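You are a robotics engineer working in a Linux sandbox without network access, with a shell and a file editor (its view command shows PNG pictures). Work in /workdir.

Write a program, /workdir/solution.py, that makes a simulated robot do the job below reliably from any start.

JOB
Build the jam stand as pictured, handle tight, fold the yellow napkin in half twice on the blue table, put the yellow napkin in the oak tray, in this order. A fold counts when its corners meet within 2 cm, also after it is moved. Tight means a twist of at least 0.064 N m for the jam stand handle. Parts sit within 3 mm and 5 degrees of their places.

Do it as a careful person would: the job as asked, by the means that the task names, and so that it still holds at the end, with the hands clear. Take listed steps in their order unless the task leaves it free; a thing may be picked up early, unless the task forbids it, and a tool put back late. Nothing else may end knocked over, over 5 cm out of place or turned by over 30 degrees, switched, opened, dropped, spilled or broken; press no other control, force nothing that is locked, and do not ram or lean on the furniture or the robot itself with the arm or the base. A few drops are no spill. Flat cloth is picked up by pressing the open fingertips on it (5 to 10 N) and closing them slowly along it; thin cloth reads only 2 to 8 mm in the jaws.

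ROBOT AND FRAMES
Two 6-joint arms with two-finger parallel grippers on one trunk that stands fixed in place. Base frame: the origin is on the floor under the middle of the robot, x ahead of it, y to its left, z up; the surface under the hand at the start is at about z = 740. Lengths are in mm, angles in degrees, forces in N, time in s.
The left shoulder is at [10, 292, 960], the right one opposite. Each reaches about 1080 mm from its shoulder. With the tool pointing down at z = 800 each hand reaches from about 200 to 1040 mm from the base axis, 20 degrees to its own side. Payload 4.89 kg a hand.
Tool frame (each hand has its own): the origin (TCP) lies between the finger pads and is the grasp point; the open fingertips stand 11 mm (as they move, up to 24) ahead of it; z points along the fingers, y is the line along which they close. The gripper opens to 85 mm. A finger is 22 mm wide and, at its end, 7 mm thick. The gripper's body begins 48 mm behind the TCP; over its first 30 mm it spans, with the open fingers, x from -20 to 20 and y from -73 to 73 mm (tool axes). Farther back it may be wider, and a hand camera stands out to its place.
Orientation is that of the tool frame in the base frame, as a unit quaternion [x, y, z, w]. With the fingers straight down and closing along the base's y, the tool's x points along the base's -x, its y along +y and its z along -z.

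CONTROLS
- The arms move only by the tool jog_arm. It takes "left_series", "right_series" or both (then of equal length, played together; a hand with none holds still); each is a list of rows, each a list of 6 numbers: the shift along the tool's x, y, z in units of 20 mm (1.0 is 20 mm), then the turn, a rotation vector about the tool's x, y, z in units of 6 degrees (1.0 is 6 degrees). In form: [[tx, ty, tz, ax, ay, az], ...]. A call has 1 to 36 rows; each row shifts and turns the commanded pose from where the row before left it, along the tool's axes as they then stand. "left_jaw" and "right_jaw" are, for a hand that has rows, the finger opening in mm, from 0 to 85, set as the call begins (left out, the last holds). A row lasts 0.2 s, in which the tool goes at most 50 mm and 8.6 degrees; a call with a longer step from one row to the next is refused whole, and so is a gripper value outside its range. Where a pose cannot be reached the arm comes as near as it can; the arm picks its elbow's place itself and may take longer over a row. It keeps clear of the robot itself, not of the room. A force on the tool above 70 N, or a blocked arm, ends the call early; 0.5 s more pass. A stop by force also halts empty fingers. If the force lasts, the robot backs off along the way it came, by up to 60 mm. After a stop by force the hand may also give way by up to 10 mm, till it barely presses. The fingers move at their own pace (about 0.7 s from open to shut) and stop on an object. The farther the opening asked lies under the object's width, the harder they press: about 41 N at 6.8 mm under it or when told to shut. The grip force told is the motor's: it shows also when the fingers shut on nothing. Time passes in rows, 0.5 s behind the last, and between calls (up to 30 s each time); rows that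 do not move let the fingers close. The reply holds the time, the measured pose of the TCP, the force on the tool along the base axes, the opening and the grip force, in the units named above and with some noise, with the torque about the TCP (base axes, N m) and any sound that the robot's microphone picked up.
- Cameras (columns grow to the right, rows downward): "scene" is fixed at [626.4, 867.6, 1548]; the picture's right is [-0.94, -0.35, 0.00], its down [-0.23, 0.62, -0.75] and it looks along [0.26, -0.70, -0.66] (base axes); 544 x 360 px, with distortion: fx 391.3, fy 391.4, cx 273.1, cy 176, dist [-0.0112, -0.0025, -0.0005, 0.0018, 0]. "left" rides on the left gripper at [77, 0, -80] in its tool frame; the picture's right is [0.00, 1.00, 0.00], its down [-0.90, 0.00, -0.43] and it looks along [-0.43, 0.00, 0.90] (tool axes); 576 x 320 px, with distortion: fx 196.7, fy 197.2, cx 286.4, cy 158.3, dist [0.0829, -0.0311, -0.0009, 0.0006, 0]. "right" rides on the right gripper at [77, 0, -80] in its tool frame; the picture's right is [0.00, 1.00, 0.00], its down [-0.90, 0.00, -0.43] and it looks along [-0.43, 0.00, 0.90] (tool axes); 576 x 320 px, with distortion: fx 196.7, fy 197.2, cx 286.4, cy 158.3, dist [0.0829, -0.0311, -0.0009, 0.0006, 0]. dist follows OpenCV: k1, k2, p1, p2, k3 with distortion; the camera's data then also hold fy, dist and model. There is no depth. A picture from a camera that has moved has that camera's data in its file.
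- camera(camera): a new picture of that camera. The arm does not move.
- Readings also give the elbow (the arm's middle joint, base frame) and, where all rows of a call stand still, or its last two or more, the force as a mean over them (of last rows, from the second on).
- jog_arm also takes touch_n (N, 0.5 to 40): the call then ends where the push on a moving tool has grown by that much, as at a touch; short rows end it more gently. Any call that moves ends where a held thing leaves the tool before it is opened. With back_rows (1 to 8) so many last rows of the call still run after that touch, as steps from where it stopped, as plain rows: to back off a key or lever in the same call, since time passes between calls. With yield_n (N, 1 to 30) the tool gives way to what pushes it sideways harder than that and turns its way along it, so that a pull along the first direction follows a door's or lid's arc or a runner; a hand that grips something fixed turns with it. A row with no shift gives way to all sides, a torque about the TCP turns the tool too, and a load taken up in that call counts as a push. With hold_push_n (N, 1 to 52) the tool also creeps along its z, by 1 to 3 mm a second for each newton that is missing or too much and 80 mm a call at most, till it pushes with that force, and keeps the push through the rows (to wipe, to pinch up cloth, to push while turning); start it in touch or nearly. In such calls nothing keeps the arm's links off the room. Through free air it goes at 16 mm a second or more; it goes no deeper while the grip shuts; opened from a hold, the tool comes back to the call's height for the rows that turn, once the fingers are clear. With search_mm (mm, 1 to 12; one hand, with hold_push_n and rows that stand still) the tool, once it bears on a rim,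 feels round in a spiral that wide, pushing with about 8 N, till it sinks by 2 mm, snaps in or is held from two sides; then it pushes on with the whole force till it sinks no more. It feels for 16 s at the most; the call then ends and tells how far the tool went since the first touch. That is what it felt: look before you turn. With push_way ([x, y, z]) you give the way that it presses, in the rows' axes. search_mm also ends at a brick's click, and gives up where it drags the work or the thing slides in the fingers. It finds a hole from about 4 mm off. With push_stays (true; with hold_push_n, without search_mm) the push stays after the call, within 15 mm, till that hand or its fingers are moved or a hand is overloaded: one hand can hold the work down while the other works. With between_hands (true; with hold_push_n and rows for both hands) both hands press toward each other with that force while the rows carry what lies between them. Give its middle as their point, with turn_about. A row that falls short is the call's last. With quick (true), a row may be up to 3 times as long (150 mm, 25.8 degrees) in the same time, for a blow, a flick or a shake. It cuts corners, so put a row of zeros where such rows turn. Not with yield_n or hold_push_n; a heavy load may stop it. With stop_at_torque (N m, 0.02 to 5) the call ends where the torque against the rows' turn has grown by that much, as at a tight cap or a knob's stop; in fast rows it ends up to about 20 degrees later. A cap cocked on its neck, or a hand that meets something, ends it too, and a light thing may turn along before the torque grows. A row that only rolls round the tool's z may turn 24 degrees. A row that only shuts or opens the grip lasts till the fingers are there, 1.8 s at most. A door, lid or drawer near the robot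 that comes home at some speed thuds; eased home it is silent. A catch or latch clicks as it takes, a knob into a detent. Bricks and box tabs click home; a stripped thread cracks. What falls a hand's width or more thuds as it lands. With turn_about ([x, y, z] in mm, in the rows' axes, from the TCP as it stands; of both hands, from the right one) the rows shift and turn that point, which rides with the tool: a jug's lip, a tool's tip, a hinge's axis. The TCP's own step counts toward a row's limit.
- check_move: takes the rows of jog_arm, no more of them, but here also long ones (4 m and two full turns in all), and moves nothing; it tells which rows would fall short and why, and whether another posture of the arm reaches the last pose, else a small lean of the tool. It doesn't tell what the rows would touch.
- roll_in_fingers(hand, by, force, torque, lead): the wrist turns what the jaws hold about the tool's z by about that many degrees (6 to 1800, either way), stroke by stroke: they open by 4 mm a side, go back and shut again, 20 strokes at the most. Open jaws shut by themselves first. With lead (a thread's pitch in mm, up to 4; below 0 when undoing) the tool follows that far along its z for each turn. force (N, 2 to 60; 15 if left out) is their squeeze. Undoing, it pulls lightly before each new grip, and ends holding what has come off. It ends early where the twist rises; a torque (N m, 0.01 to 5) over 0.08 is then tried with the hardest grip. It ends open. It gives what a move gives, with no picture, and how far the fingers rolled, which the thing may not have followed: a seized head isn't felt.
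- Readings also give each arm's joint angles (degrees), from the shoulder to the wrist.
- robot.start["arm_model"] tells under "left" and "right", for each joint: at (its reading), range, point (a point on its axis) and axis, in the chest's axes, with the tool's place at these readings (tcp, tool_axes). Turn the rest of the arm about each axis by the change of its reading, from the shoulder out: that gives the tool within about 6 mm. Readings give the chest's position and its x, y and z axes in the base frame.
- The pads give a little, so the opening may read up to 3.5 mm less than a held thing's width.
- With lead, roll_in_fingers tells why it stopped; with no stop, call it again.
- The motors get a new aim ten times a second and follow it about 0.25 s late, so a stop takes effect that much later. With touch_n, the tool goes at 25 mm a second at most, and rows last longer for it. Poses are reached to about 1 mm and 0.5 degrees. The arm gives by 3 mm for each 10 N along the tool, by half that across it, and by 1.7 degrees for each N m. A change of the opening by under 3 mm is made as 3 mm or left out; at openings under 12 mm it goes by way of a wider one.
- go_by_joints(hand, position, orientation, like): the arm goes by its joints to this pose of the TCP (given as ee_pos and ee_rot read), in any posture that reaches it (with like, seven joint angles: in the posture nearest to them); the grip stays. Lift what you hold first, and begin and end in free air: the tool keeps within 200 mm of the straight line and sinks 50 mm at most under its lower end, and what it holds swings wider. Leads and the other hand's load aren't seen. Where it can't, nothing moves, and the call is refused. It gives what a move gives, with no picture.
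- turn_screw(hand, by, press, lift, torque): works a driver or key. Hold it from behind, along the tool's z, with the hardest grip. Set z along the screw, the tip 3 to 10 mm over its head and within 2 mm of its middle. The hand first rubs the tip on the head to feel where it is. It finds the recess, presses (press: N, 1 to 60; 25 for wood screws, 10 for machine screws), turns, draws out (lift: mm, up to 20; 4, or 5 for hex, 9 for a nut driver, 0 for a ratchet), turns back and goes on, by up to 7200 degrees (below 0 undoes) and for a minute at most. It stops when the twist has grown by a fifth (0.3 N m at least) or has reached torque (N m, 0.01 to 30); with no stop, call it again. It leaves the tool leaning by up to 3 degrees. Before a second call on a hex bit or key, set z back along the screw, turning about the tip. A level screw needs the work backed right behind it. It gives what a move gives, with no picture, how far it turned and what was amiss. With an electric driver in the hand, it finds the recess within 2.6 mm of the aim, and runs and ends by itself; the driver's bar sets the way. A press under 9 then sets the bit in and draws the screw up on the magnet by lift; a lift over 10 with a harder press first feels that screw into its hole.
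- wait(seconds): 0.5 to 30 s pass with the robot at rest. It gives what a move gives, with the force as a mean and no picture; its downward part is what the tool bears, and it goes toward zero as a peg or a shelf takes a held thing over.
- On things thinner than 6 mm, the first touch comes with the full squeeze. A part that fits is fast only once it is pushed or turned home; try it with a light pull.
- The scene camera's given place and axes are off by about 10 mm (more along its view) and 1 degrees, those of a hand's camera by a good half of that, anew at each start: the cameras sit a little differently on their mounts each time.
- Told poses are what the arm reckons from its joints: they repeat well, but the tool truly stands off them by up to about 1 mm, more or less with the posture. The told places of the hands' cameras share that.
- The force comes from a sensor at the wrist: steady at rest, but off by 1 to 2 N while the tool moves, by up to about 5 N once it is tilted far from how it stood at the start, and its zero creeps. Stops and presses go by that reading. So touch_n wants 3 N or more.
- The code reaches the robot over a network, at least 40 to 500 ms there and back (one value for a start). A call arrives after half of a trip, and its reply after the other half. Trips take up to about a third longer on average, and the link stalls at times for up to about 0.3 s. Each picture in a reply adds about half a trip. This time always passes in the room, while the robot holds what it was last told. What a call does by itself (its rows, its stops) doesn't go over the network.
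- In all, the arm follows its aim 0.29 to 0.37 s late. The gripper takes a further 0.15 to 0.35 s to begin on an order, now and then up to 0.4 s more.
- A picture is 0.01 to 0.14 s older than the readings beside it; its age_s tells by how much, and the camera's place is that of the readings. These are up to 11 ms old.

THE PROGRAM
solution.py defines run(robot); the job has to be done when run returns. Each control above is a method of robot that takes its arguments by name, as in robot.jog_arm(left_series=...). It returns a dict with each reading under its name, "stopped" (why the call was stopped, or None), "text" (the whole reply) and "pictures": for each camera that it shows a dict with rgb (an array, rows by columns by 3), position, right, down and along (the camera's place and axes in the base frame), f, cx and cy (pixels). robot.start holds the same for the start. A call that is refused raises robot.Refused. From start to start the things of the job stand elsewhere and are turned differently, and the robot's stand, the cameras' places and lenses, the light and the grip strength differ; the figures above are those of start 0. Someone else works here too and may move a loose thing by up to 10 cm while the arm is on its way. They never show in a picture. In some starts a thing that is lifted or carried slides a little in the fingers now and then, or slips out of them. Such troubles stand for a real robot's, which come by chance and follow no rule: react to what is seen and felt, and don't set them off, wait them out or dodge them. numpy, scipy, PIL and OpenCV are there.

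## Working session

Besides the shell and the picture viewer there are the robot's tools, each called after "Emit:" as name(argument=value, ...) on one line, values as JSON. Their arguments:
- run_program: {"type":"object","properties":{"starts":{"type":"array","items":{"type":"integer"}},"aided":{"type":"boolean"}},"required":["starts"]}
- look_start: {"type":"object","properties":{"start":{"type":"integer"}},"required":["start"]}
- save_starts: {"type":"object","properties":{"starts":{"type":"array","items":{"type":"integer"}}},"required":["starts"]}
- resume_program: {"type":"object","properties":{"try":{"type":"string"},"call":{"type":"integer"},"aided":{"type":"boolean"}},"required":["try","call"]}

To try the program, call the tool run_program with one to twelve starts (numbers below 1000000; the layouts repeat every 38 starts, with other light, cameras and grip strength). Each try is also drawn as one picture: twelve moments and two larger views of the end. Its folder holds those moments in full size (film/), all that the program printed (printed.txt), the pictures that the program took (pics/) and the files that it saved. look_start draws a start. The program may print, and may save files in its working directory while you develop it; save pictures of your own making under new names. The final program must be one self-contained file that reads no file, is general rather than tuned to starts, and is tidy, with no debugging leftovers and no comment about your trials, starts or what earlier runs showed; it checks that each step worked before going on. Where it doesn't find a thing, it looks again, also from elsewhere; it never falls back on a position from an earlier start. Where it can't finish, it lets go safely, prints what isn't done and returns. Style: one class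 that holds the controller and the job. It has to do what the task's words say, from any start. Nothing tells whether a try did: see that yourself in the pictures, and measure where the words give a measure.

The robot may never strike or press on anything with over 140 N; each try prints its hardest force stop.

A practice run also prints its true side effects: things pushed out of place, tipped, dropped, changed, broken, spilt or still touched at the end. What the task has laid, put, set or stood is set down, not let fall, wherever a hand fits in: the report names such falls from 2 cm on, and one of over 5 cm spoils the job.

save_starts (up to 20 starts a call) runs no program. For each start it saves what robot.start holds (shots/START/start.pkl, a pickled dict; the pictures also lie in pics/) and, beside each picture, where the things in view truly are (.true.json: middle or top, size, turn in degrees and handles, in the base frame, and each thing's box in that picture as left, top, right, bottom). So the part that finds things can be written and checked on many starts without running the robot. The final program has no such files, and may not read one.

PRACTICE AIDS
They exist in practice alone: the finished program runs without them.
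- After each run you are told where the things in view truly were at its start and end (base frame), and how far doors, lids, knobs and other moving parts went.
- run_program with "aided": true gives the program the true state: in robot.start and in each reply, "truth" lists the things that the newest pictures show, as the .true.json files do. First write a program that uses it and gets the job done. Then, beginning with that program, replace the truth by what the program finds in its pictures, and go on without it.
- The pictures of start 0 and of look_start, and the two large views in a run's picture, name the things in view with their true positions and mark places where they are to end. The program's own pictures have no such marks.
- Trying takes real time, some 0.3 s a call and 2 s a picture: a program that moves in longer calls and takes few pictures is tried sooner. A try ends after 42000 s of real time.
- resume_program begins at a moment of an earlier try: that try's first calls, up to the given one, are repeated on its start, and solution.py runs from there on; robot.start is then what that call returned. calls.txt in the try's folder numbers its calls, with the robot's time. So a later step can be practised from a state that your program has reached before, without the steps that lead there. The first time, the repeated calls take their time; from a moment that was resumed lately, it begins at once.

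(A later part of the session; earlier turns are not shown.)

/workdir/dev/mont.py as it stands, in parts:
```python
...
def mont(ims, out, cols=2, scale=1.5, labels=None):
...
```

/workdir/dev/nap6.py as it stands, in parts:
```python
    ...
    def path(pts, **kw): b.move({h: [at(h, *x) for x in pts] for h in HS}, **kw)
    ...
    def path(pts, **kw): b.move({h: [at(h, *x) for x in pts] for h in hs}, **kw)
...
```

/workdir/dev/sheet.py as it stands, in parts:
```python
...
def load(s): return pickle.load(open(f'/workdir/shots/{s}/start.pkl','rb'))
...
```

Emit:
run_program(starts=[0,24,11,14,2,4,6,7,12,13,16,19], aided=true)

```text
start 0: the program ran to its end; ended at 357 s after 101 calls; force stops 0; side effects: none; picture: runs/009_start0/film.png
truly, at the start (base frame, mm): jam stand base middle [686.0, -294.0, 755.0], turned -94.0 degrees; marmalade pot middle [827.0, -198.0, 770.0], turned -97.0 degrees; jam pot lid middle [920.0, -272.0, 754.0], turned -82.0 degrees; raspberry jam pot middle [796.0, -308.0, 770.0], turned -99.0 degrees; jam pot lid middle [918.0, -349.0, 754.0], turned -91.0 degrees; jam spoon middle [822.0, -463.0, 804.0], turned -94.0 degrees; jam spoon middle [874.0, -467.0, 804.0], turned -94.0 degrees; jam stand handle middle [1033.0, -222.0, 751.0], turned -166.0 degrees; yellow napkin middle [835.0, 25.0, 741.0], its own corners [[637.0, 177.0, 741.0], [679.0, -172.0, 741.0], [1034.0, -129.0, 741.0], [991.0, 221.0, 741.0]], 99% lying open; blue table top [960.0, 20.0, 740.0], turned -90.0 degrees; napkin tray top [903.0, 428.0, 745.0], turned -87.0 degrees; spoon block middle [848.0, -465.0, 751.0], turned -94.0 degrees
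truly, at the end (base frame, mm): jam stand base middle [685.0, -291.0, 755.0], turned -83.0 degrees; marmalade pot middle [678.0, -238.0, 783.0], turned -85.0 degrees; jam pot lid middle [677.0, -238.0, 821.0], turned -65.0 degrees; raspberry jam pot middle [796.0, -308.0, 770.0], turned -99.0 degrees; jam pot lid middle [918.0, -349.0, 754.0], turned -91.0 degrees; jam spoon middle [717.0, -287.0, 804.0], turned -82.0 degrees; jam spoon middle [654.0, -294.0, 804.0], turned -83.0 degrees; jam stand handle middle [685.0, -291.0, 820.0], turned -38.0 degrees; yellow napkin middle [835.0, 25.0, 741.0], its own corners [[637.0, 177.0, 741.0], [679.0, -172.0, 741.0], [1034.0, -129.0, 741.0], [991.0, 221.0, 741.0]], 99% lying open; blue table top [960.0, 20.0, 740.0], turned -90.0 degrees; napkin tray top [903.0, 428.0, 745.0], turned -87.0 degrees; spoon block middle [848.0, -465.0, 751.0], turned -94.0 degrees

start 24: the program ran to its end; ended at 317 s after 96 calls; force stops 0; side effects: none; picture: runs/009_start24/film.png
truly, at the start (base frame, mm): jam stand base middle [676.0, -272.0, 755.0], turned -89.0 degrees; marmalade pot middle [817.0, -197.0, 770.0], turned -103.0 degrees; jam pot lid middle [920.0, -274.0, 754.0], turned -124.0 degrees; raspberry jam pot middle [780.0, -317.0, 770.0], turned -84.0 degrees; jam pot lid middle [947.0, -402.0, 754.0], turned -105.0 degrees; jam spoon middle [801.0, -457.0, 804.0], turned -104.0 degrees; jam spoon middle [852.0, -469.0, 804.0], turned -104.0 degrees; jam stand handle middle [1067.0, -205.0, 751.0], turned 175.0 degrees; yellow napkin middle [835.0, 25.0, 741.0], its own corners [[637.0, 177.0, 741.0], [679.0, -172.0, 741.0], [1034.0, -129.0, 741.0], [991.0, 221.0, 741.0]], 99% lying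 open; blue table top [960.0, 20.0, 740.0], turned -90.0 degrees; napkin tray top [902.0, 364.0, 745.0], turned -87.0 degrees
truly, at the end (base frame, mm): jam stand base middle [670.0, -275.0, 755.0], turned -105.0 degrees; marmalade pot middle [683.0, -223.0, 783.0], turned -96.0 degrees; jam pot lid middle [684.0, -222.0, 821.0], turned -116.0 degrees; raspberry jam pot middle [780.0, -317.0, 770.0], turned -84.0 degrees; jam pot lid middle [947.0, -402.0, 754.0], turned -105.0 degrees; jam spoon middle [739.0, -219.0, 746.0], turned 166.0 degrees; jam spoon middle [775.0, -280.0, 746.0], turned 110.0 degrees; jam stand handle middle [670.0, -275.0, 820.0], turned -76.0 degrees; yellow napkin middle [835.0, 25.0, 741.0], its own corners [[637.0, 177.0, 741.0], [679.0, -172.0, 741.0], [1034.0, -129.0, 741.0], [991.0, 221.0, 741.0]], 99% lying open; blue table top [960.0, 20.0, 740.0], turned -90.0 degrees; napkin tray top [902.0, 364.0, 745.0], turned -87.0 degrees; oak tray middle [902.0, 364.0, 757.0], turned -87.0 degrees; spoon block middle [827.0, -463.0, 751.0], turned -104.0 degrees; leaflet middle [1187.0, 89.0, 873.0], turned -94.0 degrees

start 11: the program ran to its end; ended at 340 s after 101 calls; force stops 0; side effects: jam spoon2 on the floor; picture: runs/009_start11/film.png
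truly, at the start (base frame, mm): jam stand base middle [690.0, -272.0, 755.0], turned -93.0 degrees; marmalade pot middle [802.0, -249.0, 770.0], turned -91.0 degrees; jam pot lid middle [879.0, -261.0, 754.0], turned -98.0 degrees; raspberry jam pot middle [794.0, -324.0, 770.0], turned -94.0 degrees; jam pot lid middle [919.0, -349.0, 754.0], turned -99.0 degrees; jam spoon middle [717.0, -423.0, 804.0], turned -80.0 degrees; jam spoon middle [768.0, -414.0, 804.0], turned -80.0 degrees; jam stand handle middle [952.0, -220.0, 751.0], turned -175.0 degrees; yellow napkin middle [835.0, 25.0, 741.0], its own corners [[637.0, 177.0, 741.0], [679.0, -172.0, 741.0], [1034.0, -129.0, 741.0], [991.0, 221.0, 741.0]], 99% lying open; blue table top [960.0, 20.0, 740.0], turned -90.0 degrees; napkin tray top [847.0, 379.0, 745.0], turned -83.0 degrees; spoon block middle [743.0, -419.0, 751.0], turned -80.0 degrees; oak tray middle [847.0, 379.0, 757.0], turned -83.0 degrees
truly, at the end (base frame, mm): jam stand base middle [680.0, -272.0, 755.0], turned -99.0 degrees; marmalade pot middle [688.0, -219.0, 783.0], turned -78.0 degrees; jam pot lid middle [687.0, -219.0, 821.0], turned -86.0 degrees; raspberry jam pot middle [794.0, -324.0, 770.0], turned -94.0 degrees; jam pot lid middle [919.0, -349.0, 754.0], turned -99.0 degrees; jam spoon middle [721.0, -274.0, 820.0], turned -87.0 degrees; jam spoon middle [492.0, -183.0, 6.0], turned 70.0 degrees; jam stand handle middle [680.0, -272.0, 820.0], turned -40.0 degrees; yellow napkin middle [835.0, 25.0, 741.0], its own corners [[637.0, 177.0, 741.0], [679.0, -172.0, 741.0], [1034.0, -129.0, 741.0], [991.0, 221.0, 741.0]], 99% lying open; blue table top [960.0, 20.0, 740.0], turned -90.0 degrees; napkin tray top [847.0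, 379.0, 745.0], turned -83.0 degrees; spoon block middle [743.0, -419.0, 751.0], turned -80.0 degrees; oak tray middle [847.0, 379.0, 757.0], turned -83.0 degrees

start 14: the program ran to its end; ended at 351 s after 101 calls; force stops 0; side effects: none; picture: runs/009_start14/film.png
truly, at the start (base frame, mm): jam stand base middle [679.0, -344.0, 755.0], turned -82.0 degrees; marmalade pot middle [793.0, -217.0, 770.0], turned -98.0 degrees; jam pot lid middle [948.0, -251.0, 754.0], turned -58.0 degrees; raspberry jam pot middle [788.0, -316.0, 770.0], turned -92.0 degrees; jam pot lid middle [950.0, -341.0, 754.0], turned -105.0 degrees; jam spoon middle [873.0, -445.0, 804.0], turned -107.0 degrees; jam spoon middle [922.0, -460.0, 804.0], turned -107.0 degrees; jam stand handle middle [1070.0, -228.0, 751.0], turned -163.0 degrees; yellow napkin middle [835.0, 25.0, 741.0], its own corners [[637.0, 177.0, 741.0], [679.0, -172.0, 741.0], [1034.0, -129.0, 741.0], [991.0, 221.0, 741.0]], 99% lying open; blue table top [960.0, 20.0, 740.0], turned -90.0 degrees; napkin tray top [941.0, 431.0, 745.0], turned -82.0 degrees
truly, at the end (base frame, mm): jam stand base middle [685.0, -333.0, 755.0], turned -77.0 degrees; marmalade pot middle [815.0, -209.0, 770.0], turned -107.0 degrees; jam pot lid middle [816.0, -210.0, 808.0], turned -68.0 degrees; raspberry jam pot middle [788.0, -316.0, 770.0], turned -92.0 degrees; jam pot lid middle [950.0, -341.0, 754.0], turned -105.0 degrees; jam spoon middle [716.0, -326.0, 804.0], turned -103.0 degrees; jam spoon middle [691.0, -381.0, 767.0], turned 50.0 degrees; jam stand handle middle [685.0, -333.0, 820.0], turned -58.0 degrees; yellow napkin middle [835.0, 25.0, 741.0], its own corners [[637.0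, 177.0, 741.0], [679.0, -172.0, 741.0], [1034.0, -129.0, 741.0], [991.0, 221.0, 741.0]], 99% lying open; blue table top [960.0, 20.0, 740.0], turned -90.0 degrees; napkin tray top [941.0, 431.0, 745.0], turned -82.0 degrees; spoon block middle [897.0, -453.0, 751.0], turned -107.0 degrees

start 2: the program ran to its end; ended at 232 s after 90 calls; force stops 0; side effects: none; picture: runs/009_start2/film.png
truly, at the start (base frame, mm): jam stand base middle [679.0, -274.0, 755.0], turned -85.0 degrees; marmalade pot middle [789.0, -224.0, 770.0], turned -117.0 degrees; jam pot lid middle [887.0, -236.0, 754.0], turned -77.0 degrees; raspberry jam pot middle [793.0, -317.0, 770.0], turned -100.0 degrees; jam pot lid middle [891.0, -385.0, 754.0], turned -96.0 degrees; jam spoon middle [757.0, -424.0, 804.0], turned -90.0 degrees; jam spoon middle [809.0, -424.0, 804.0], turned -90.0 degrees; jam stand handle middle [1080.0, -227.0, 751.0], turned -142.0 degrees; yellow napkin middle [835.0, 25.0, 741.0], its own corners [[637.0, 177.0, 741.0], [679.0, -172.0, 741.0], [1034.0, -129.0, 741.0], [991.0, 221.0, 741.0]], 99% lying open; blue table top [960.0, 20.0, 740.0], turned -90.0 degrees; napkin tray top [921.0, 396.0, 745.0], turned -102.0 degrees; oak tray middle [921.0, 396.0, 757.0], turned -102.0 degrees; spoon block middle [783.0, -424.0, 751.0], turned -90.0 degrees
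truly, at the end (base frame, mm): jam stand base middle [663.0, -274.0, 755.0], turned -102.0 degrees; marmalade pot middle [673.0, -221.0, 783.0], turned -108.0 degrees; jam pot lid middle [673.0, -220.0, 821.0], turned -67.0 degrees; raspberry jam pot middle [794.0, -317.0, 770.0], turned -100.0 degrees; jam pot lid middle [891.0, -385.0, 754.0], turned -96.0 degrees; jam spoon middle [802.0, -280.0, 746.0], turned 74.0 degrees; jam spoon middle [647.0, -278.0, 820.0], turned -84.0 degrees; jam stand handle middle [783.0, -254.0, 751.0], turned -102.0 degrees; yellow napkin middle [835.0, 25.0, 741.0], its own corners [[637.0, 177.0, 741.0], [679.0, -172.0, 741.0], [1034.0, -129.0, 741.0], [991.0, 221.0, 741.0]], 99% lying open; blue table top [960.0, 20.0, 740.0], turned -90.0 degrees; napkin tray top [921.0, 396.0, 745.0], turned -102.0 degrees; spoon block middle [783.0, -424.0, 751.0], turned -90.0 degrees; oak tray middle [921.0, 396.0, 757.0], turned -102.0 degrees; leaflet middle [1196.0, 99.0, 873.0], turned -91.0 degrees

start 4: the program ran to its end; ended at 78 s after 32 calls; force stops 0; side effects: none; picture: runs/009_start4/film.png
truly, at the start (base frame, mm): jam stand base middle [682.0, -297.0, 755.0], turned -92.0 degrees; marmalade pot middle [806.0, -239.0, 770.0], turned -96.0 degrees; jam pot lid middle [882.0, -289.0, 754.0], turned -87.0 degrees; raspberry jam pot middle [808.0, -329.0, 770.0], turned -89.0 degrees; jam pot lid middle [963.0, -352.0, 754.0], turned -106.0 degrees; jam spoon middle [852.0, -455.0, 804.0], turned -90.0 degrees; jam spoon middle [904.0, -455.0, 804.0], turned -90.0 degrees; jam stand handle middle [955.0, -234.0, 751.0], turned -169.0 degrees; yellow napkin middle [835.0, 25.0, 741.0],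 its own corners [[637.0, 177.0, 741.0], [679.0, -172.0, 741.0], [1034.0, -129.0, 741.0], [991.0, 221.0, 741.0]], 99% lying open; blue table top [960.0, 20.0, 740.0], turned -90.0 degrees; napkin tray top [763.0, 411.0, 745.0], turned -86.0 degrees; spoon block middle [878.0, -455.0, 751.0], turned -90.0 degrees; oak tray middle [763.0, 411.0, 757.0], turned -86.0 degrees
truly, at the end (base frame, mm): jam stand base middle [682.0, -297.0, 755.0], turned -92.0 degrees; marmalade pot middle [806.0, -239.0, 770.0], turned -96.0 degrees; jam pot lid middle [882.0, -289.0, 754.0], turned -87.0 degrees; raspberry jam pot middle [808.0, -329.0, 770.0], turned -89.0 degrees; jam pot lid middle [963.0, -352.0, 754.0], turned -106.0 degrees; jam spoon middle [852.0, -455.0, 804.0], turned -90.0 degrees; jam spoon middle [904.0, -455.0, 804.0], turned -90.0 degrees; jam stand handle middle [955.0, -234.0, 751.0], turned -169.0 degrees; yellow napkin middle [769.0, 418.0, 748.0], its own corners [[853.0, 329.0, 746.0], [854.0, 329.0, 747.0], [865.0, 348.0, 749.0], [863.0, 345.0, 746.0]], 26% lying open; blue table top [960.0, 20.0, 740.0], turned -90.0 degrees; napkin tray top [763.0, 411.0, 745.0], turned -86.0 degrees; oak tray middle [763.0, 411.0, 757.0], turned -86.0 degrees; spoon block middle [878.0, -455.0, 751.0], turned -90.0 degrees

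start 6: the program ran to its end; ended at 88 s after 33 calls; force stops 0; side effects: none; picture: runs/009_start6/film.png
truly, at the start (base frame, mm): jam stand base middle [672.0, -300.0, 755.0], turned -87.0 degrees; marmalade pot middle [865.0, -198.0, 770.0], turned -96.0 degrees; jam pot lid middle [889.0, -283.0, 754.0], turned -86.0 degrees; raspberry jam pot middle [804.0, -333.0, 770.0], turned -88.0 degrees; jam pot lid middle [920.0, -392.0, 754.0], turned -95.0 degrees; jam spoon middle [791.0, -435.0, 804.0], turned -95.0 degrees; jam spoon middle [843.0, -440.0, 804.0], turned -95.0 degrees; jam stand handle middle [978.0, -275.0, 751.0], turned -163.0 degrees; yellow napkin middle [835.0, 25.0, 741.0], its own corners [[637.0, 177.0, 741.0], [679.0, -172.0, 741.0], [1034.0, -129.0, 741.0], [991.0, 221.0, 741.0]], 99% lying open; blue table top [960.0, 20.0, 740.0], turned -90.0 degrees; napkin tray top [904.0, 417.0, 745.0], turned -74.0 degrees; spoon block middle [817.0, -438.0, 751.0], turned -95.0 degrees
truly, at the end (base frame, mm): jam stand base middle [672.0, -300.0, 755.0], turned -87.0 degrees; marmalade pot middle [865.0, -198.0, 770.0], turned -96.0 degrees; jam pot lid middle [889.0, -283.0, 754.0], turned -86.0 degrees; raspberry jam pot middle [804.0, -333.0, 770.0], turned -88.0 degrees; jam pot lid middle [920.0, -392.0, 754.0], turned -95.0 degrees; jam spoon middle [791.0, -435.0, 804.0], turned -95.0 degrees; jam spoon middle [843.0, -440.0, 804.0], turned -95.0 degrees; jam stand handle middle [978.0, -275.0, 751.0], turned -163.0 degrees; yellow napkin middle [913.0, 387.0, 749.0], its own corners [[1011.0, 320.0, 769.0], [1006.0, 318.0, 775.0], [1034.0, 395.0, 746.0], [1019.0, 338.0, 746.0]], 30% lying open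; blue table top [960.0, 20.0, 740.0], turned -90.0 degrees; napkin tray top [904.0, 417.0, 745.0], turned -74.0 degrees; oak tray middle [904.0, 417.0, 757.0], turned -74.0 degrees; spoon block middle [817.0, -438.0, 751.0], turned -95.0 degrees; toast rack middle [1210.0, 520.0, 800.0], turned -78.0 degrees

start 7: the program ran to its end; ended at 68 s after 31 calls; force stops 0; side effects: none; picture: runs/009_start7/film.png
truly, at the start (base frame, mm): jam stand base middle [695.0, -276.0, 755.0], turned -92.0 degrees; marmalade pot middle [866.0, -183.0, 770.0], turned -91.0 degrees; jam pot lid middle [887.0, -259.0, 754.0], turned -92.0 degrees; raspberry jam pot middle [802.0, -283.0, 770.0], turned -86.0 degrees; jam pot lid middle [903.0, -359.0, 754.0], turned -64.0 degrees; jam spoon middle [720.0, -414.0, 804.0], turned -99.0 degrees; jam spoon middle [771.0, -422.0, 804.0], turned -99.0 degrees; jam stand handle middle [1006.0, -234.0, 751.0], turned 177.0 degrees; yellow napkin middle [835.0, 25.0, 741.0], its own corners [[637.0, 177.0, 741.0], [679.0, -172.0, 741.0], [1034.0, -129.0, 741.0], [991.0, 221.0, 741.0]], 99% lying open; blue table top [960.0, 20.0, 740.0], turned -90.0 degrees; napkin tray top [881.0, 395.0, 745.0], turned -89.0 degrees; spoon block middle [745.0, -418.0, 751.0], turned -99.0 degrees
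truly, at the end (base frame, mm): jam stand base middle [695.0, -276.0, 755.0], turned -92.0 degrees; marmalade pot middle [866.0, -183.0, 770.0], turned -91.0 degrees; jam pot lid middle [887.0, -259.0, 754.0], turned -92.0 degrees; raspberry jam pot middle [802.0, -283.0, 770.0], turned -86.0 degrees; jam pot lid middle [903.0, -359.0, 754.0], turned -64.0 degrees; jam spoon middle [720.0, -414.0, 804.0], turned -99.0 degrees; jam spoon middle [771.0, -422.0, 804.0], turned -99.0 degrees; jam stand handle middle [1006.0, -234.0, 751.0], turned 177.0 degrees; yellow napkin middle [879.0, 396.0, 749.0], its own corners [[954.0, 299.0, 746.0], [942.0, 295.0, 746.0], [990.0, 346.0, 746.0], [966.0, 314.0, 746.0]], 27% lying open; blue table top [960.0, 20.0, 740.0], turned -90.0 degrees; napkin tray top [881.0, 395.0, 745.0], turned -89.0 degrees; oak tray middle [881.0, 395.0, 757.0], turned -89.0 degrees; spoon block middle [745.0, -418.0, 751.0], turned -99.0 degrees; leaflet middle [1193.0, 205.0, 873.0], turned -93.0 degrees; toast rack middle [1210.0, 520.0, 800.0], turned -78.0 degrees

start 12: the program ran to its end; ended at 66 s after 26 calls; force stops 0; side effects: none; picture: runs/009_start12/film.png
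truly, at the start (base frame, mm): jam stand base middle [687.0, -274.0, 755.0], turned -83.0 degrees; marmalade pot middle [873.0, -192.0, 770.0], turned -100.0 degrees; jam pot lid middle [903.0, -271.0, 754.0], turned -91.0 degrees; raspberry jam pot middle [807.0, -308.0, 770.0], turned -94.0 degrees; jam pot lid middle [969.0, -360.0, 754.0], turned -81.0 degrees; jam spoon middle [740.0, -436.0, 804.0], turned -104.0 degrees; jam spoon middle [790.0, -449.0, 804.0], turned -104.0 degrees; jam stand handle middle [1005.0, -213.0, 751.0], turned -174.0 degrees; yellow napkin middle [835.0, 25.0, 741.0], its own corners [[637.0, 177.0, 741.0], [679.0, -172.0, 741.0], [1034.0, -129.0, 741.0], [991.0, 221.0, 741.0]], 99% lying open; blue table top [960.0, 20.0, 740.0], turned -90.0 degrees; napkin tray top [804.0, 416.0, 745.0], turned -78.0 degrees; spoon block middle [765.0, -443.0, 751.0], turned -104.0 degrees
truly, at the end (base frame, mm): jam stand base middle [687.0, -274.0, 755.0], turned -83.0 degrees; marmalade pot middle [873.0, -192.0, 770.0], turned -100.0 degrees; jam pot lid middle [903.0, -271.0, 754.0], turned -91.0 degrees; raspberry jam pot middle [807.0, -308.0, 770.0], turned -94.0 degrees; jam pot lid middle [969.0, -360.0, 754.0], turned -81.0 degrees; jam spoon middle [740.0, -436.0, 804.0], turned -104.0 degrees; jam spoon middle [790.0, -449.0, 804.0], turned -104.0 degrees; jam stand handle middle [1005.0, -213.0, 751.0], turned -174.0 degrees; yellow napkin middle [802.0, 434.0, 750.0], its own corners [[910.0, 385.0, 746.0], [900.0, 363.0, 746.0], [900.0, 362.0, 747.0], [901.0, 375.0, 746.0]], 25% lying open; blue table top [960.0, 20.0, 740.0], turned -90.0 degrees; napkin tray top [803.0, 416.0, 745.0], turned -78.0 degrees; oak tray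 middle [803.0, 416.0, 757.0], turned -78.0 degrees; spoon block middle [765.0, -443.0, 751.0], turned -104.0 degrees

start 13: the program ran to its end; ended at 96 s after 35 calls; force stops 0; side effects: none; picture: runs/009_start13/film.png
truly, at the start (base frame, mm): jam stand base middle [686.0, -325.0, 755.0], turned -95.0 degrees; marmalade pot middle [821.0, -199.0, 770.0], turned -99.0 degrees; jam pot lid middle [911.0, -228.0, 754.0], turned -121.0 degrees; raspberry jam pot middle [796.0, -297.0, 770.0], turned -98.0 degrees; jam pot lid middle [928.0, -340.0, 754.0], turned -80.0 degrees; jam spoon middle [806.0, -471.0, 804.0], turned -80.0 degrees; jam spoon middle [857.0, -462.0, 804.0], turned -80.0 degrees; jam stand handle middle [1024.0, -253.0, 751.0], turned 174.0 degrees; yellow napkin middle [835.0, 25.0, 741.0], its own corners [[637.0, 177.0, 741.0], [679.0, -172.0, 741.0], [1034.0, -129.0, 741.0], [991.0, 221.0, 741.0]], 99% lying open; blue table top [960.0, 20.0, 740.0], turned -90.0 degrees; napkin tray top [826.0, 414.0, 745.0], turned -84.0 degrees; spoon block middle [832.0, -467.0, 751.0], turned -80.0 degrees
truly, at the end (base frame, mm): jam stand base middle [686.0, -325.0, 755.0], turned -95.0 degrees; marmalade pot middle [821.0, -199.0, 770.0], turned -99.0 degrees; jam pot lid middle [911.0, -228.0, 754.0], turned -121.0 degrees; raspberry jam pot middle [796.0, -297.0, 770.0], turned -98.0 degrees; jam pot lid middle [928.0, -340.0, 754.0], turned -80.0 degrees; jam spoon middle [806.0, -471.0, 804.0], turned -80.0 degrees; jam spoon middle [857.0, -462.0, 804.0], turned -80.0 degrees; jam stand handle middle [1024.0, -253.0, 751.0], turned 174.0 degrees; yellow napkin middle [787.0, 422.0, 762.0], its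 own corners [[791.0, 411.0, 746.0], [914.0, 370.0, 746.0], [920.0, 354.0, 746.0], [785.0, 449.0, 746.0]], 22% lying open; blue table top [960.0, 20.0, 740.0], turned -90.0 degrees; napkin tray top [826.0, 414.0, 745.0], turned -84.0 degrees; oak tray middle [826.0, 414.0, 757.0], turned -84.0 degrees; spoon block middle [832.0, -467.0, 751.0], turned -80.0 degrees; toast rack middle [1210.0, 520.0, 800.0], turned -78.0 degrees

start 16: the program ran to its end; ended at 74 s after 33 calls; force stops 0; side effects: none; picture: runs/009_start16/film.png
truly, at the start (base frame, mm): jam stand base middle [683.0, -274.0, 755.0], turned -93.0 degrees; marmalade pot middle [786.0, -234.0, 770.0], turned -109.0 degrees; jam pot lid middle [916.0, -218.0, 754.0], turned -70.0 degrees; raspberry jam pot middle [796.0, -322.0, 770.0], turned -83.0 degrees; jam pot lid middle [918.0, -398.0, 754.0], turned -77.0 degrees; jam spoon middle [718.0, -450.0, 804.0], turned -75.0 degrees; jam spoon middle [769.0, -437.0, 804.0], turned -75.0 degrees; jam stand handle middle [1022.0, -272.0, 751.0], turned -165.0 degrees; yellow napkin middle [835.0, 25.0, 741.0], its own corners [[637.0, 177.0, 741.0], [679.0, -172.0, 741.0], [1034.0, -129.0, 741.0], [991.0, 221.0, 741.0]], 99% lying open; blue table top [960.0, 20.0, 740.0], turned -90.0 degrees; napkin tray top [818.0, 412.0, 745.0], turned -97.0 degrees; spoon block middle [743.0, -443.0, 751.0], turned -75.0 degrees; oak tray middle [818.0, 412.0, 757.0], turned -97.0 degrees
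truly, at the end (base frame, mm): jam stand base middle [683.0, -274.0, 755.0], turned -93.0 degrees; marmalade pot middle [786.0, -234.0, 770.0], turned -109.0 degrees; jam pot lid middle [916.0, -218.0, 754.0], turned -70.0 degrees; raspberry jam pot middle [796.0, -322.0, 770.0], turned -83.0 degrees; jam pot lid middle [918.0, -398.0, 754.0], turned -77.0 degrees; jam spoon middle [718.0, -450.0, 804.0], turned -75.0 degrees; jam spoon middle [769.0, -437.0, 804.0], turned -75.0 degrees; jam stand handle middle [1022.0, -272.0, 751.0], turned -165.0 degrees; yellow napkin middle [758.0, 76.0, 743.0], its own corners [[838.0, -19.0, 741.0], [832.0, -21.0, 741.0], [835.0, -22.0, 742.0], [846.0, 7.0, 741.0]], 27% lying open; blue table top [960.0, 20.0, 740.0], turned -90.0 degrees; napkin tray top [818.0, 412.0, 745.0], turned -97.0 degrees; oak tray middle [818.0, 412.0, 757.0], turned -97.0 degrees; spoon block middle [743.0, -443.0, 751.0], turned -75.0 degrees; leaflet middle [1163.0, 189.0, 873.0], turned -99.0 degrees

start 19: the program ran to its end; ended at 81 s after 32 calls; force stops 0; side effects: none; picture: runs/009_start19/film.png
truly, at the start (base frame, mm): jam stand base middle [685.0, -310.0, 755.0], turned -93.0 degrees; marmalade pot middle [808.0, -201.0, 770.0], turned -82.0 degrees; jam pot lid middle [899.0, -193.0, 754.0], turned -97.0 degrees; raspberry jam pot middle [792.0, -282.0, 770.0], turned -101.0 degrees; jam pot lid middle [896.0, -359.0, 754.0], turned -92.0 degrees; jam spoon middle [768.0, -445.0, 804.0], turned -90.0 degrees; jam spoon middle [820.0, -445.0, 804.0], turned -90.0 degrees; jam stand handle middle [1000.0, -255.0, 751.0], turned -169.0 degrees; yellow napkin middle [835.0, 25.0, 741.0], its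 own corners [[637.0, 177.0, 741.0], [679.0, -172.0, 741.0], [1034.0, -129.0, 741.0], [991.0, 221.0, 741.0]], 99% lying open; blue table top [960.0, 20.0, 740.0], turned -90.0 degrees; napkin tray top [800.0, 400.0, 745.0], turned -114.0 degrees; spoon block middle [794.0, -445.0, 751.0], turned -90.0 degrees; oak tray middle [800.0, 400.0, 757.0], turned -114.0 degrees
truly, at the end (base frame, mm): jam stand base middle [685.0, -310.0, 755.0], turned -93.0 degrees; marmalade pot middle [808.0, -201.0, 770.0], turned -82.0 degrees; jam pot lid middle [899.0, -193.0, 754.0], turned -97.0 degrees; raspberry jam pot middle [792.0, -282.0, 770.0], turned -101.0 degrees; jam pot lid middle [896.0, -359.0, 754.0], turned -92.0 degrees; jam spoon middle [768.0, -445.0, 804.0], turned -90.0 degrees; jam spoon middle [820.0, -445.0, 804.0], turned -90.0 degrees; jam stand handle middle [1000.0, -255.0, 751.0], turned -169.0 degrees; yellow napkin middle [793.0, 404.0, 749.0], its own corners [[824.0, 267.0, 746.0], [801.0, 312.0, 747.0], [831.0, 316.0, 748.0], [819.0, 267.0, 746.0]], 29% lying open; blue table top [960.0, 20.0, 740.0], turned -90.0 degrees; napkin tray top [800.0, 400.0, 745.0], turned -114.0 degrees; oak tray middle [800.0, 400.0, 757.0], turned -114.0 degrees; spoon block middle [794.0, -445.0, 751.0], turned -90.0 degrees
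```

```bash
cd /workdir; cut -c1-330 runs/009_start0/log.txt | sed -e 's/hand): the force.*//' | grep -v "^   T {'name': '\(marm\|rasp\|jam pot\|jam spoon\)" | head -75
```

```text
VAR (10, 1, 1.0)
R  err [-0.1  0.   0.3] 0.3 t 2.4 [719.9, -300.0, 960.3] F [-0.1, -0.2, 0.5] T [0.04, -0.02, 0.01] w 85.2 0.1  
L  err [-0.3 -0.4  0.8] 0.3 t 2.4 [829.7, 139.6, 960.8] F [0.3, -0.2, -1.3] T [0.02, -0.11, 0.06] w 85.2 0.1  
   T {'name': 'jam stand base', 'centre': [686.0, -294.0, 755.0], 'yaw': -94.0, 'tilt': 0, 'foot_top_z': [740.0, 771.0]}
   T {'name': 'jam stand handle', 'centre': [1033.0, -222.0, 751.0], 'yaw': -166.0, 'tilt': 87, 'foot_top_z': [728.0, 774.0]}
rho 18 depth 4.390638993597356 [  0.3  82.5  14.1 112.4  79.2  75.7]
R  err [0.1 0.5 0.2] 0.1 t 6.3 [1006.3, -251.9, 895.4] F [-0.7, -0.8, 0.9] T [0.07, -0.07, 0.01] w 85.2 0.1  
R  err [ 0.1  0.4 -0.2] 0.2 t 8.0 [1019.6, -242.6, 807.7] F [-0.4, -0.3, 1.0] T [0.01, -0.02, 0.01] w 85.2 0.0  
R  err [0.3 0.2 0.1] 0.2 t 10.3 [1028.9, -236.3, 775.9] F [-0.6, -0.5, 0.8] T [0.04, -0.06, 0.01] w 20.4 0.0  
R touch err [-1.1 -0.5  2.6] 0.2 t 12.0 [1030.4, -234.9, 768.0] F [-0.8, -0.7, 1.8] T [0.03, -0.06, 0.0] w 20.4 0.1 stopped in row 4 (right 
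R grip err [0.3 0.2 0.1] 0.2 t 13.8 [1030.7, -234.7, 768.1] F [-0.77, -0.65, 1.07] T [0.02, -0.04, -0.01] w 9.9 40.4  
   T {'name': 'jam stand handle', 'centre': [1033.0, -221.0, 752.0], 'yaw': -162.0, 'tilt': 87, 'foot_top_z': [729.0, 775.0]}
socket [66.7  0.2 29.2] [-1.  -0.  -0.2]
R  err [ 0.6  0.2 -0.1] 0.0 t 15.7 [1028.6, -236.4, 807.5] F [0.1, -0.4, -0.3] T [0.06, 0.03, 0.0] w 9.9 40.8  
[ 0. -0.  1.]
R  err [1.3 0.6 0. ] 0.3 t 21.1 [669.4, -295.7, 854.0] F [-2.37, -3.81, 0.87] T [0.11, 0.23, 0.49] w 9.9 40.4  
   T {'name': 'jam stand base', 'centre': [686.0, -294.0, 755.0], 'yaw': -94.0, 'tilt': 0, 'foot_top_z': [740.0, 771.0]}
   T {'name': 'jam stand handle', 'centre': [687.0, -294.0, 841.0], 'yaw': -57.0, 'tilt': 0, 'foot_top_z': [783.0, 899.0]}
R  err [1.3 0.7 0.3] 0.3 t 22.4 [669.4, -295.5, 845.3] F [-2.2, -3.5, 1.5] T [0.09, 0.29, 0.43] w 9.9 41.0  
R search err [  1.6   0.2 -11.4] 2.4 t 40.6 [669.1, -295.4, 834.6] F [-3.32, -3.61, 8.61] T [0.16, -0.14, 0.56] w 9.6 40.6  ['the right tool went since the first touch: [0.1, -0.1, -0.7]']
   T {'name': 'jam stand base', 'centre': [684.0, -293.0, 756.0], 'yaw': -85.0, 'tilt': 1, 'foot_top_z': [740.0, 772.0]}
   T {'name': 'jam stand handle', 'centre': [685.0, -293.0, 823.0], 'yaw': -67.0, 'tilt': 1, 'foot_top_z': [765.0, 881.0]}
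R open err [-0.9  0.7  0.9] 0.2 t 43.8 [668.8, -295.4, 834.5] F [-2.27, -3.78, 1.18] T [0.09, 0.18, 0.51] w 30.3 0.0  
   T {'name': 'jam stand base', 'centre': [684.0, -293.0, 755.0], 'yaw': -85.0, 'tilt': 0, 'foot_top_z': [740.0, 771.0]}
   T {'name': 'jam stand handle', 'centre': [684.0, -293.0, 823.0], 'yaw': -67.0, 'tilt': 0, 'foot_top_z': [765.0, 881.0]}
R  err [ 0.  -2.5 -0.7] 1.2 t 45.5 [620.7, -302.9, 841.5] F [-2.2, -4.0, 1.0] T [0.13, 0.1, 0.49] w 30.3 0.1  
R  err [-0.1 -2.3 -0.8] 1.2 t 47.7 [620.7, -302.7, 841.5] F [-2.07, -4.11, 1.21] T [0.13, 0.16, 0.53] w 85.2 0.0  
   T {'name': 'jam stand base', 'centre': [684.0, -293.0, 755.0], 'yaw': -85.0, 'tilt': 0, 'foot_top_z': [740.0, 771.0]}
   T {'name': 'jam stand handle', 'centre': [684.0, -293.0, 823.0], 'yaw': -67.0, 'tilt': 0, 'foot_top_z': [765.0, 881.0]}
R  err [ 1.  -1.3 -1.5] 1.2 t 51.6 [687.0, -295.3, 939.5] F [0.6, 0.4, 0.0] T [-0.04, 0.08, 0.01] w 85.2 0.1  
   T {'name': 'jam stand base', 'centre': [684.0, -293.0, 755.0], 'yaw': -85.0, 'tilt': 0, 'foot_top_z': [740.0, 771.0]}
   T {'name': 'jam stand handle', 'centre': [684.0, -293.0, 823.0], 'yaw': -67.0, 'tilt': 0, 'foot_top_z': [765.0, 881.0]}
L  err [-16.4  36.6 127.3] 17.3 t 58.6 [663.0, -182.6, 914.3] F [-0.5, -0.4, -1.0] T [-0.04, -0.11, 0.11] w 0.0 33.1  ['left hand out of reach, approached as far as the arm can: row 30 (row 30: joint 6 at its end (1 is at the shoulder); short by 15.0 mm and 9.0 degrees)']
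L touch err [-4.3  5.2 27.6] 0.1 t 69.8 [675.1, -214.0, 779.6] F [-0.2, -1.0, -0.5] T [-0.04, -0.09, 0.09] w 0.0 33.1 stopped in row 12 (left 
L stay err [ 0.7 -1.7 -4. ] 0.7 t 71.2 [675.0, -215.3, 778.4] F [-0.3, -1.07, 8.73] T [-0.02, -0.2, 0.08] w 0.0 33.7  
R  err [-0.2 -1.8 -1.3] 1.2 t 72.8 [685.8, -295.8, 871.7] F [0.5, -0.2, 0.5] T [0.04, 0.06, 0.0] w 45.3 0.0  
R roll t 103.5 [684.5, -293.3, 872.6] F [0.8, 0.05, -0.02] T [-0.04, 0.07, -0.02] w 41.1 0.1  ['fingers rolled: 360.0', 'strokes: 4']
, -0.011]
right_force: [0.4, 0.2, -0.1]
right_mean force: [0.8, 0.05, -0.02]
right_torque: [-0.04, 0.07, -0.02]
right_width: 41.1
right_gripper_force: 0.1
right_joint angles: [-0.9, 28.4, 0.0, 95.4, 122.5, 89.3, -1.6]
right_elbow: [262.0, -416.2, 1333.8]
chest position: [-0.4, 0.2, 960.1]
chest axes: [[1.0, 0.0, 0.0003], [0.0, 1.0, -0.0001], [-0.0003, 0.0001, 1.0]]
fingers rolled: 360.0
strokes: 4
   T {'name': 'jam stand base', 'centre': [685.0, -293.0, 755.0], 'yaw': -85.0, 'tilt': 0, 'foot_top_z': [740.0, 771.0]}
   T {'name': 'jam stand handle', 'centre': [685.0, -293.0, 822.0], 'yaw': -68.0, 'tilt': 0, 'foot_top_z': [764.0, 879.0]}
R roll t 165.7 [684.2, -293.4, 871.4] F [0.92, -0.41, -0.13] T [0.04, 0.1, 0.01] w 40.8 0.0 the twist at the wrist rose to the torque asked for ['fingers rolled: 691.0', 'strokes: 7']
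92, -0.41, -0.13]
right_torque: [0.04, 0.1, 0.01]
right_width: 40.8
right_gripper_force: 0.0
right_joint angles: [-0.7, 28.5, 0.0, 95.4, 122.6, 89.9, -16.8]
right_elbow: [263.0, -414.9, 1333.9]
chest position: [-0.4, 0.2, 960.1]
chest axes: [[1.0, 0.0, 0.0003], [0.0, 1.0, -0.0001], [-0.0003, 0.0001, 1.0]]
fingers rolled: 691.0
strokes: 7
stopped: the twist at the wrist rose to the torque asked for
   T {'name': 'jam stand base', 'centre': [684.0, -293.0, 755.0], 'yaw': -85.0, 'tilt': 0, 'foot_top_z': [740.0, 771.0]}
   T {'name': 'jam stand handle', 'centre': [684.0, -293.0, 820.0], 'yaw': -40.0, 'tilt': 0, 'foot_top_z': [762.0, 878.0]}
R  err [0.4 0.1 0.2] 0.4 t 167.7 [686.4, -293.9, 961.2] F [0.7, 0.1, 0.2] T [0.0, 0.11, 0.0] w 50.1 0.1  
L  err [-2.9  0.5 -6.4] 0.3 t 172.4 [597.1, 100.5, 943.6] F [0.1, 0.3, -0.5] T [0.0, 0.02, 0.0] w 0.0 33.0  
R  err [ 0.7  0.  -0.2] 0.5 t 174.4 [686.7, -294.0, 960.8] F [0.81, -0.25, 0.18] T [0.06, 0.13, -0.02] w 84.9 0.0  
   T {'name': 'jam stand base', 'centre': [684.0, -290.0, 755.0], 'yaw': -84.0, 'tilt': 0, 'foot_top_z': [740.0, 771.0]}
   T {'name': 'jam stand handle', 'centre': [684.0, -290.0, 820.0], 'yaw': -39.0, 'tilt': 0, 'foot_top_z': [762.0, 878.0]}
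R  err [ 0.5  0.3 -0.2] 0.3 t 177.9 [827.5, -197.7, 929.8] F [0.0, -0.2, -0.3] T [0.05, 0.02, -0.02] w 84.9 0.1  
R  err [ 0.4  0.3 -0.4] 0.4 t 180.2 [827.4, -197.7, 796.6] F [0.8, -0.1, 0.4] T [0.03, 0.11, 0.0] w 72.0 0.0  
R grip err [ 0.4  0.3 -0.4] 0.4 t 182.2 [827.4, -197.7, 796.6] F [1.02, 0.13, 0.52] T [-0.01, 0.15, 0.01] w 55.5 41.4  
R  err [ 0.2 -0.  -0.8] 0.4 t 186.0 [678.7, -237.3, 820.2] F [1.18, -0.07, -1.65] T [0.04, 0.15, -0.01] w 55.5 40.8  
R search err [ -0.7  -0.5 -11.4] 0.4 t 190.8 [677.8, -237.8, 809.6] F [-1.47, 0.76, 4.88] T [0.04, 0.11, 0.0] w 55.5 40.4 stopped in row 3 (right hand): it sank and bears again, or is held fro ['the right tool went since the first touch: [-0.7, -0.5, -8.1]']
```

```bash
cd /workdir; for s in 4 6 7 12 13 16 19; do echo "== $s"; grep -E "VAR|RES|NAP|pinch" runs/009_start$s/log.txt | sed -e 's/\.0\([],]\)/\1/g' -e 's/err.*F \[/F [/' | tail -n +3 | cut -c1-150; done
```

```text
== 4
L pinch F [-0.33, 0.72, 8.29] T [0.07, -0.05, -0.01] w 2.0 33.4  
R pinch F [-1.03, -0.83, 7.85] T [0.13, 0.03, 0.02] w 2.0 34.3  
NAP [[838, 204, 741], [838, -154, 741], [838, -155, 742], [838, 203, 742]] 747.0 0.51
RES fold1 1.4142135623730951 1.4142135623730951
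L pinch F [-2.93, 0.94, 10.36] T [0.07, -0.01, 0] w 3.6 3.8  
R pinch F [-0.83, -0.06, 10.77] T [0.24, -0.03, 0.08] w 2.4 8.4  
NAP [[842, 186, 741], [838, -138, 741], [835, -136, 742], [843, 184, 742]] 759.0 0.45
NAP [[839, -61, 747], [836, -62, 749], [845, -71, 760], [844, -26, 764]] 930.0 0.08
NAP [[838, 3, 741], [840, -3, 742], [845, 0, 742], [854, 29, 742]] 768.0 0.24
RES laid2 34.92849839314596
NAP [[838, 3, 741], [840, -4, 742], [845, -2, 742], [854, 29, 742]] 769.0 0.26
RES fold2 35.84689665786984
L pinch F [-0.11, -0.31, 0.63] T [0.07, -0.03, 0] w 2.4 33.4  
NAP [[839, 3, 741], [841, -1, 742], [848, 15, 742], [854, 29, 742]] 774.0 0.24
RES shut3 32.69556544854363
NAP [[853, 329, 746], [854, 329, 747], [865, 348, 749], [863, 345, 746]] 775.0 0.26
RES laid3 22.67156809750927
NAP [[853, 329, 746], [854, 329, 747], [865, 348, 749], [863, 345, 746]] 774.0 0.26
RES tray 22.67156809750927
== 6
L pinch F [-2, 0.5, 7.68] T [0, -0.01, 0.02] w 2.0 9.0  
R pinch F [-0.19, -1.35, 7.78] T [-0.02, -0.02, 0] w 2.5 5.0  
NAP [[837, 206, 741], [838, -153, 741], [839, -154, 742], [838, 205, 742]] 748.0 0.5
RES fold1 1.7320508075688772 1.7320508075688772
L pinch F [-1.48, 0.81, 14.38] T [-0.07, 0, -0.03] w 2.8 15.0  
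R pinch F [-0.58, 1.86, 14.85] T [0.1, -0.05, 0] w 2.5 4.6  
NAP [[846, 189, 741], [841, -138, 741], [841, -139, 742], [846, 188, 742]] 757.0 0.47
NAP [[835, -56, 751], [834, -59, 751], [832, -72, 763], [838, -34, 768]] 931.0 0.09
NAP [[841, 7, 741], [841, -2, 741], [842, 1, 742], [851, 33, 741]] 763.0 0.25
RES laid2 36.40054944640259
NAP [[841, 7, 741], [841, -3, 741], [842, 0, 742], [851, 33, 741]] 768.0 0.26
RES fold2 37.36308338453881
L pinch F [-0.14, -0.66, 5.27] T [-0.02, 0, 0.01] w 0.8 27.5  
NAP [[843, 11, 741], [843, 3, 741], [845, 11, 743], [852, 36, 741]] 778.0 0.25
RES shut3 34.20526275297414
NAP [[1011, 320, 769], [1006, 318, 775], [1034, 395, 746], [1019, 338, 746]] 777.0 0.3
RES laid3 86.91375035056306
NAP [[1011, 320, 769], [1006, 318, 775], [1034, 395, 746], [1019, 338, 746]] 776.0 0.3
RES tray 86.91375035056306
== 7
L pinch F [0.32, -0.29, 8.14] T [-0.05, -0.07, 0] w 2.0 12.5  
R pinch F [-1.19, -0.91, 7.79] T [0.04, 0.02, -0.01] w 2.3 7.8  
NAP [[836, 206, 741], [838, -152, 741], [839, -154, 742], [835, 205, 742]] 751.0 0.5
RES fold1 1.7320508075688772 2.449489742783178
L pinch F [-0.16, -1.24, 14.13] T [-0.06, -0.03, -0.01] w 2.0 41.7  
NAP [[824, 195, 741], [833, -143, 741], [833, -140, 741], [823, 194, 742]] 786.0 0.46
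NAP [[795, -62, 741], [781, -84, 741], [811, -128, 741], [803, -67, 742]] 941.0 0.08
NAP [[794, -15, 741], [771, -10, 740], [826, -4, 741], [811, -3, 741]] 794.0 0.25
RES laid2 55.33534132902769
NAP [[794, -17, 741], [771, -12, 741], [826, -10, 741], [810, -4, 741]] 779.0 0.27
RES fold2 55.036351623268054
L pinch F [0.07, 0.29, 0.2] T [-0.02, -0.01, 0.01] w 2.0 41.7  
NAP [[796, -15, 741], [773, -11, 741], [829, 13, 741], [812, -1, 741]] 776.0 0.26
RES shut3 60.92618484691127
NAP [[954, 299, 746], [942, 295, 746], [990, 348, 746], [966, 314, 746]] 783.0 0.27
RES laid3 71.50524456289902
NAP [[954, 299, 746], [942, 295, 746], [990, 346, 746], [966, 314, 746]] 769.0 0.27
RES tray 70.03570517957252
== 12
L pinch F [-0.95, -0.39, 8.19] T [0.07, -0.01, 0.02] w 1.6 43.2  
R pinch F [-0.7, 1.94, 8.05] T [0.03, -0.05, 0.01] w 1.6 44.0  
NAP [[837, 205, 741], [839, -153, 741], [839, -155, 741], [836, 203, 742]] 753.0 0.5
RES fold1 2.449489742783178 2.0
L pinch F [0.68, -0.62, 9.62] T [0.07, -0.03, -0.02] w 2.6 43.4  
NAP [[843, 171, 741], [842, -124, 741], [841, -125, 741], [842, 169, 742]] 789.0 0.42
NAP [[828, -75, 760], [836, -129, 754], [835, -133, 754], [794, -51, 755]] 931.0 0.08
NAP [[851, 31, 741], [836, 9, 741], [837, 7, 741], [780, 85, 740]] 776.0 0.23
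RES laid2 96.6126285741155
NAP [[851, 31, 741], [836, 9, 741], [837, 7, 741], [780, 85, 740]] 776.0 0.23
RES shut3 96.6126285741155
NAP [[910, 385, 746], [900, 363, 746], [900, 362, 747], [901, 375, 746]] 784.0 0.24
RES laid3 25.099800796022265
NAP [[910, 385, 746], [900, 363, 746], [900, 362, 747], [901, 375, 746]] 788.0 0.25
RES tray 25.099800796022265
== 13
L pinch F [-0.02, -0.78, 7.9] T [-0.01, -0.08, 0.01] w 1.6 35.3  
R pinch F [-0.78, 0.52, 8.03] T [0, 0.05, -0.01] w 2.4 7.4  
NAP [[837, 206, 741], [838, -153, 741], [838, -155, 742], [837, 204, 742]] 751.0 0.51
RES fold1 2.23606797749979 2.23606797749979
L pinch F [-0.26, -0.1, 20.15] T [0.01, -0.1, -0.02] w 3.2 6.0  
R pinch F [-0.37, 2.65, 21.81] T [0.25, -0.08, 0.02] w 6.4 12.0  
NAP [[848, 187, 741], [841, -136, 741], [841, -137, 742], [849, 184, 742]] 765.0 0.45
NAP [[841, -53, 745], [839, -54, 747], [842, -67, 748], [840, -35, 755]] 925.0 0.06
NAP [[840, -34, 741], [840, -36, 741], [840, -37, 742], [847, -15, 741]] 795.0 0.23
RES laid2 23.108440016582687
NAP [[839, -33, 741], [840, -35, 741], [840, -36, 742], [847, -14, 741]] 757.0 0.26
RES fold2 23.108440016582687
L pinch F [0.57, -0.66, 19.93] T [-0.15, -0.18, 0.01] w 3.2 9.5  
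NAP [[828, -19, 740], [828, -21, 741], [826, -20, 741], [838, -5, 740]] 765.0 0.24
NAP [[790, 411, 746], [748, 490, 967], [745, 492, 983], [785, 449, 746]] 993.0 0.15
NAP [[791, 411, 746], [910, 369, 746], [918, 354, 746], [785, 449, 746]] 797.0 0.22
RES laid3 163.44418007380992
NAP [[791, 411, 746], [914, 370, 746], [920, 354, 746], [785, 449, 746]] 796.0 0.22
RES tray 165.07574019219177
== 16
L pinch F [-1, 0.48, 8.2] T [0.14, -0.12, 0] w 2.0 40.2  
R pinch F [-0.05, 0.14, 7.59] T [0.01, -0.01, 0.01] w 2.0 39.6  
NAP [[837, 206, 741], [838, -153, 741], [838, -154, 742], [837, 204, 742]] 748.0 0.51
RES fold1 2.23606797749979 1.4142135623730951
L pinch F [-2.51, 0.79, 10.24] T [0.05, -0.12, 0.02] w 2.7 8.8  
R pinch F [-1.58, -0.98, 10.95] T [-0.14, -0.06, 0.02] w 2.7 7.0  
NAP [[846, 189, 741], [843, -138, 741], [843, -139, 742], [846, 187, 742]] 759.0 0.48
NAP [[838, -40, 754], [832, -42, 754], [841, -58, 764], [841, -36, 764]] 935.0 0.07
NAP [[839, -34, 741], [833, -36, 741], [835, -38, 742], [846, -8, 741]] 795.0 0.24
RES laid2 31.96873472629156
NAP [[839, -35, 741], [833, -37, 741], [836, -38, 742], [846, -8, 741]] 770.0 0.27
RES fold2 31.78049716414141
L pinch F [-0.65, -5.2, 20.35] T [-0.07, -0.09, 0.01] w 0.0 28.0  
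NAP [[838, -20, 741], [832, -22, 741], [835, -22, 742], [846, 7, 741]] 766.0 0.27
RES shut3 32.202484376209235
NAP [[838, -19, 741], [832, -21, 741], [835, -22, 742], [846, 7, 741]] 764.0 0.27
RES laid3 31.304951684997057
NAP [[838, -19, 741], [832, -21, 741], [835, -22, 742], [846, 7, 741]] 764.0 0.27
RES tray 31.304951684997057
== 19
L pinch F [-0.26, -0.87, 7.69] T [-0.02, 0.06, 0.02] w 1.9 43.2  
R pinch F [-0.79, 0.68, 8.56] T [-0.08, 0.03, 0.01] w 1.9 42.6  
NAP [[838, 205, 741], [837, -154, 741], [837, -156, 742], [838, 203, 742]] 748.0 0.51
RES fold1 2.23606797749979 2.23606797749979
L pinch F [1.03, -0.18, 25.29] T [0.02, 0.12, 0.02] w 2.6 15.8  
NAP [[840, 187, 741], [846, -134, 741], [845, -136, 741], [840, 185, 742]] 787.0 0.45
NAP [[829, -96, 751], [810, -127, 749], [818, -125, 749], [821, -71, 749]] 926.0 0.08
NAP [[841, 4, 741], [813, -5, 743], [826, -4, 742], [834, 9, 741]] 766.0 0.24
RES laid2 29.478805945967352
NAP [[841, 3, 741], [813, -6, 742], [826, -5, 742], [834, 9, 741]] 764.0 0.25
RES fold2 29.427877939124322
L pinch F [0.06, 2.07, 25.1] T [0.08, 0.08, -0.01] w 2.9 12.9  
NAP [[842, 6, 741], [816, 0, 742], [833, 12, 743], [836, 11, 741]] 768.0 0.23
RES shut3 26.70205984563738
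NAP [[824, 267, 746], [801, 313, 747], [831, 316, 748], [819, 267, 746]] 776.0 0.29
RES laid3 51.43928459844674
NAP [[824, 267, 746], [801, 312, 747], [831, 316, 748], [819, 267, 746]] 770.0 0.29
RES tray 50.547007824400445
```

```bash
cd /workdir; cat > dev/crop.py <<'EOF'
import sys, pickle, numpy as np, cv2
sys.path.insert(0,'dev'); from mont import mont
def proj(d,P):
    v=np.array(P,float)-d['position']; z=v@d['along']; return np.array([d['cx']+d['f']*(v@d['right'])/z, d['cy']+d['f']*(v@d['down'])/z]), z
def crop(f,P,half=150,n=300):
    d=pickle.load(open(f,'rb')); c,z=proj(d,P); s=n/(2*half*d['f']/z)
    return cv2.warpAffine(d['rgb'],np.array([[s,0,n/2-s*c[0]],[0,s,n/2-s*c[1]]]),(n,n),flags=cv2.INTER_CUBIC)
EOF
python3 - <<'EOF'
import sys,glob; sys.path.insert(0,'dev')
from crop import *; from mont import rd
ims=[];L=[]
for s in (4,6,13,16):
    for n in ('shut2','laid2','end2'):
        ims.append(rd(glob.glob(f'runs/009_start{s}/p*_{n}.pkl')[0])); L.append(f'{s} {n}')
mont(ims,'view/a.png',3,1,L)
mont([crop(glob.glob(f'runs/009_start{s}/p*_hang2.pkl')[0],[760,-80,840],170,400) for s in (4,6,13,16,7,12,19)],'view/b.png',4,1)
EOF
```

```text
(no output)
```

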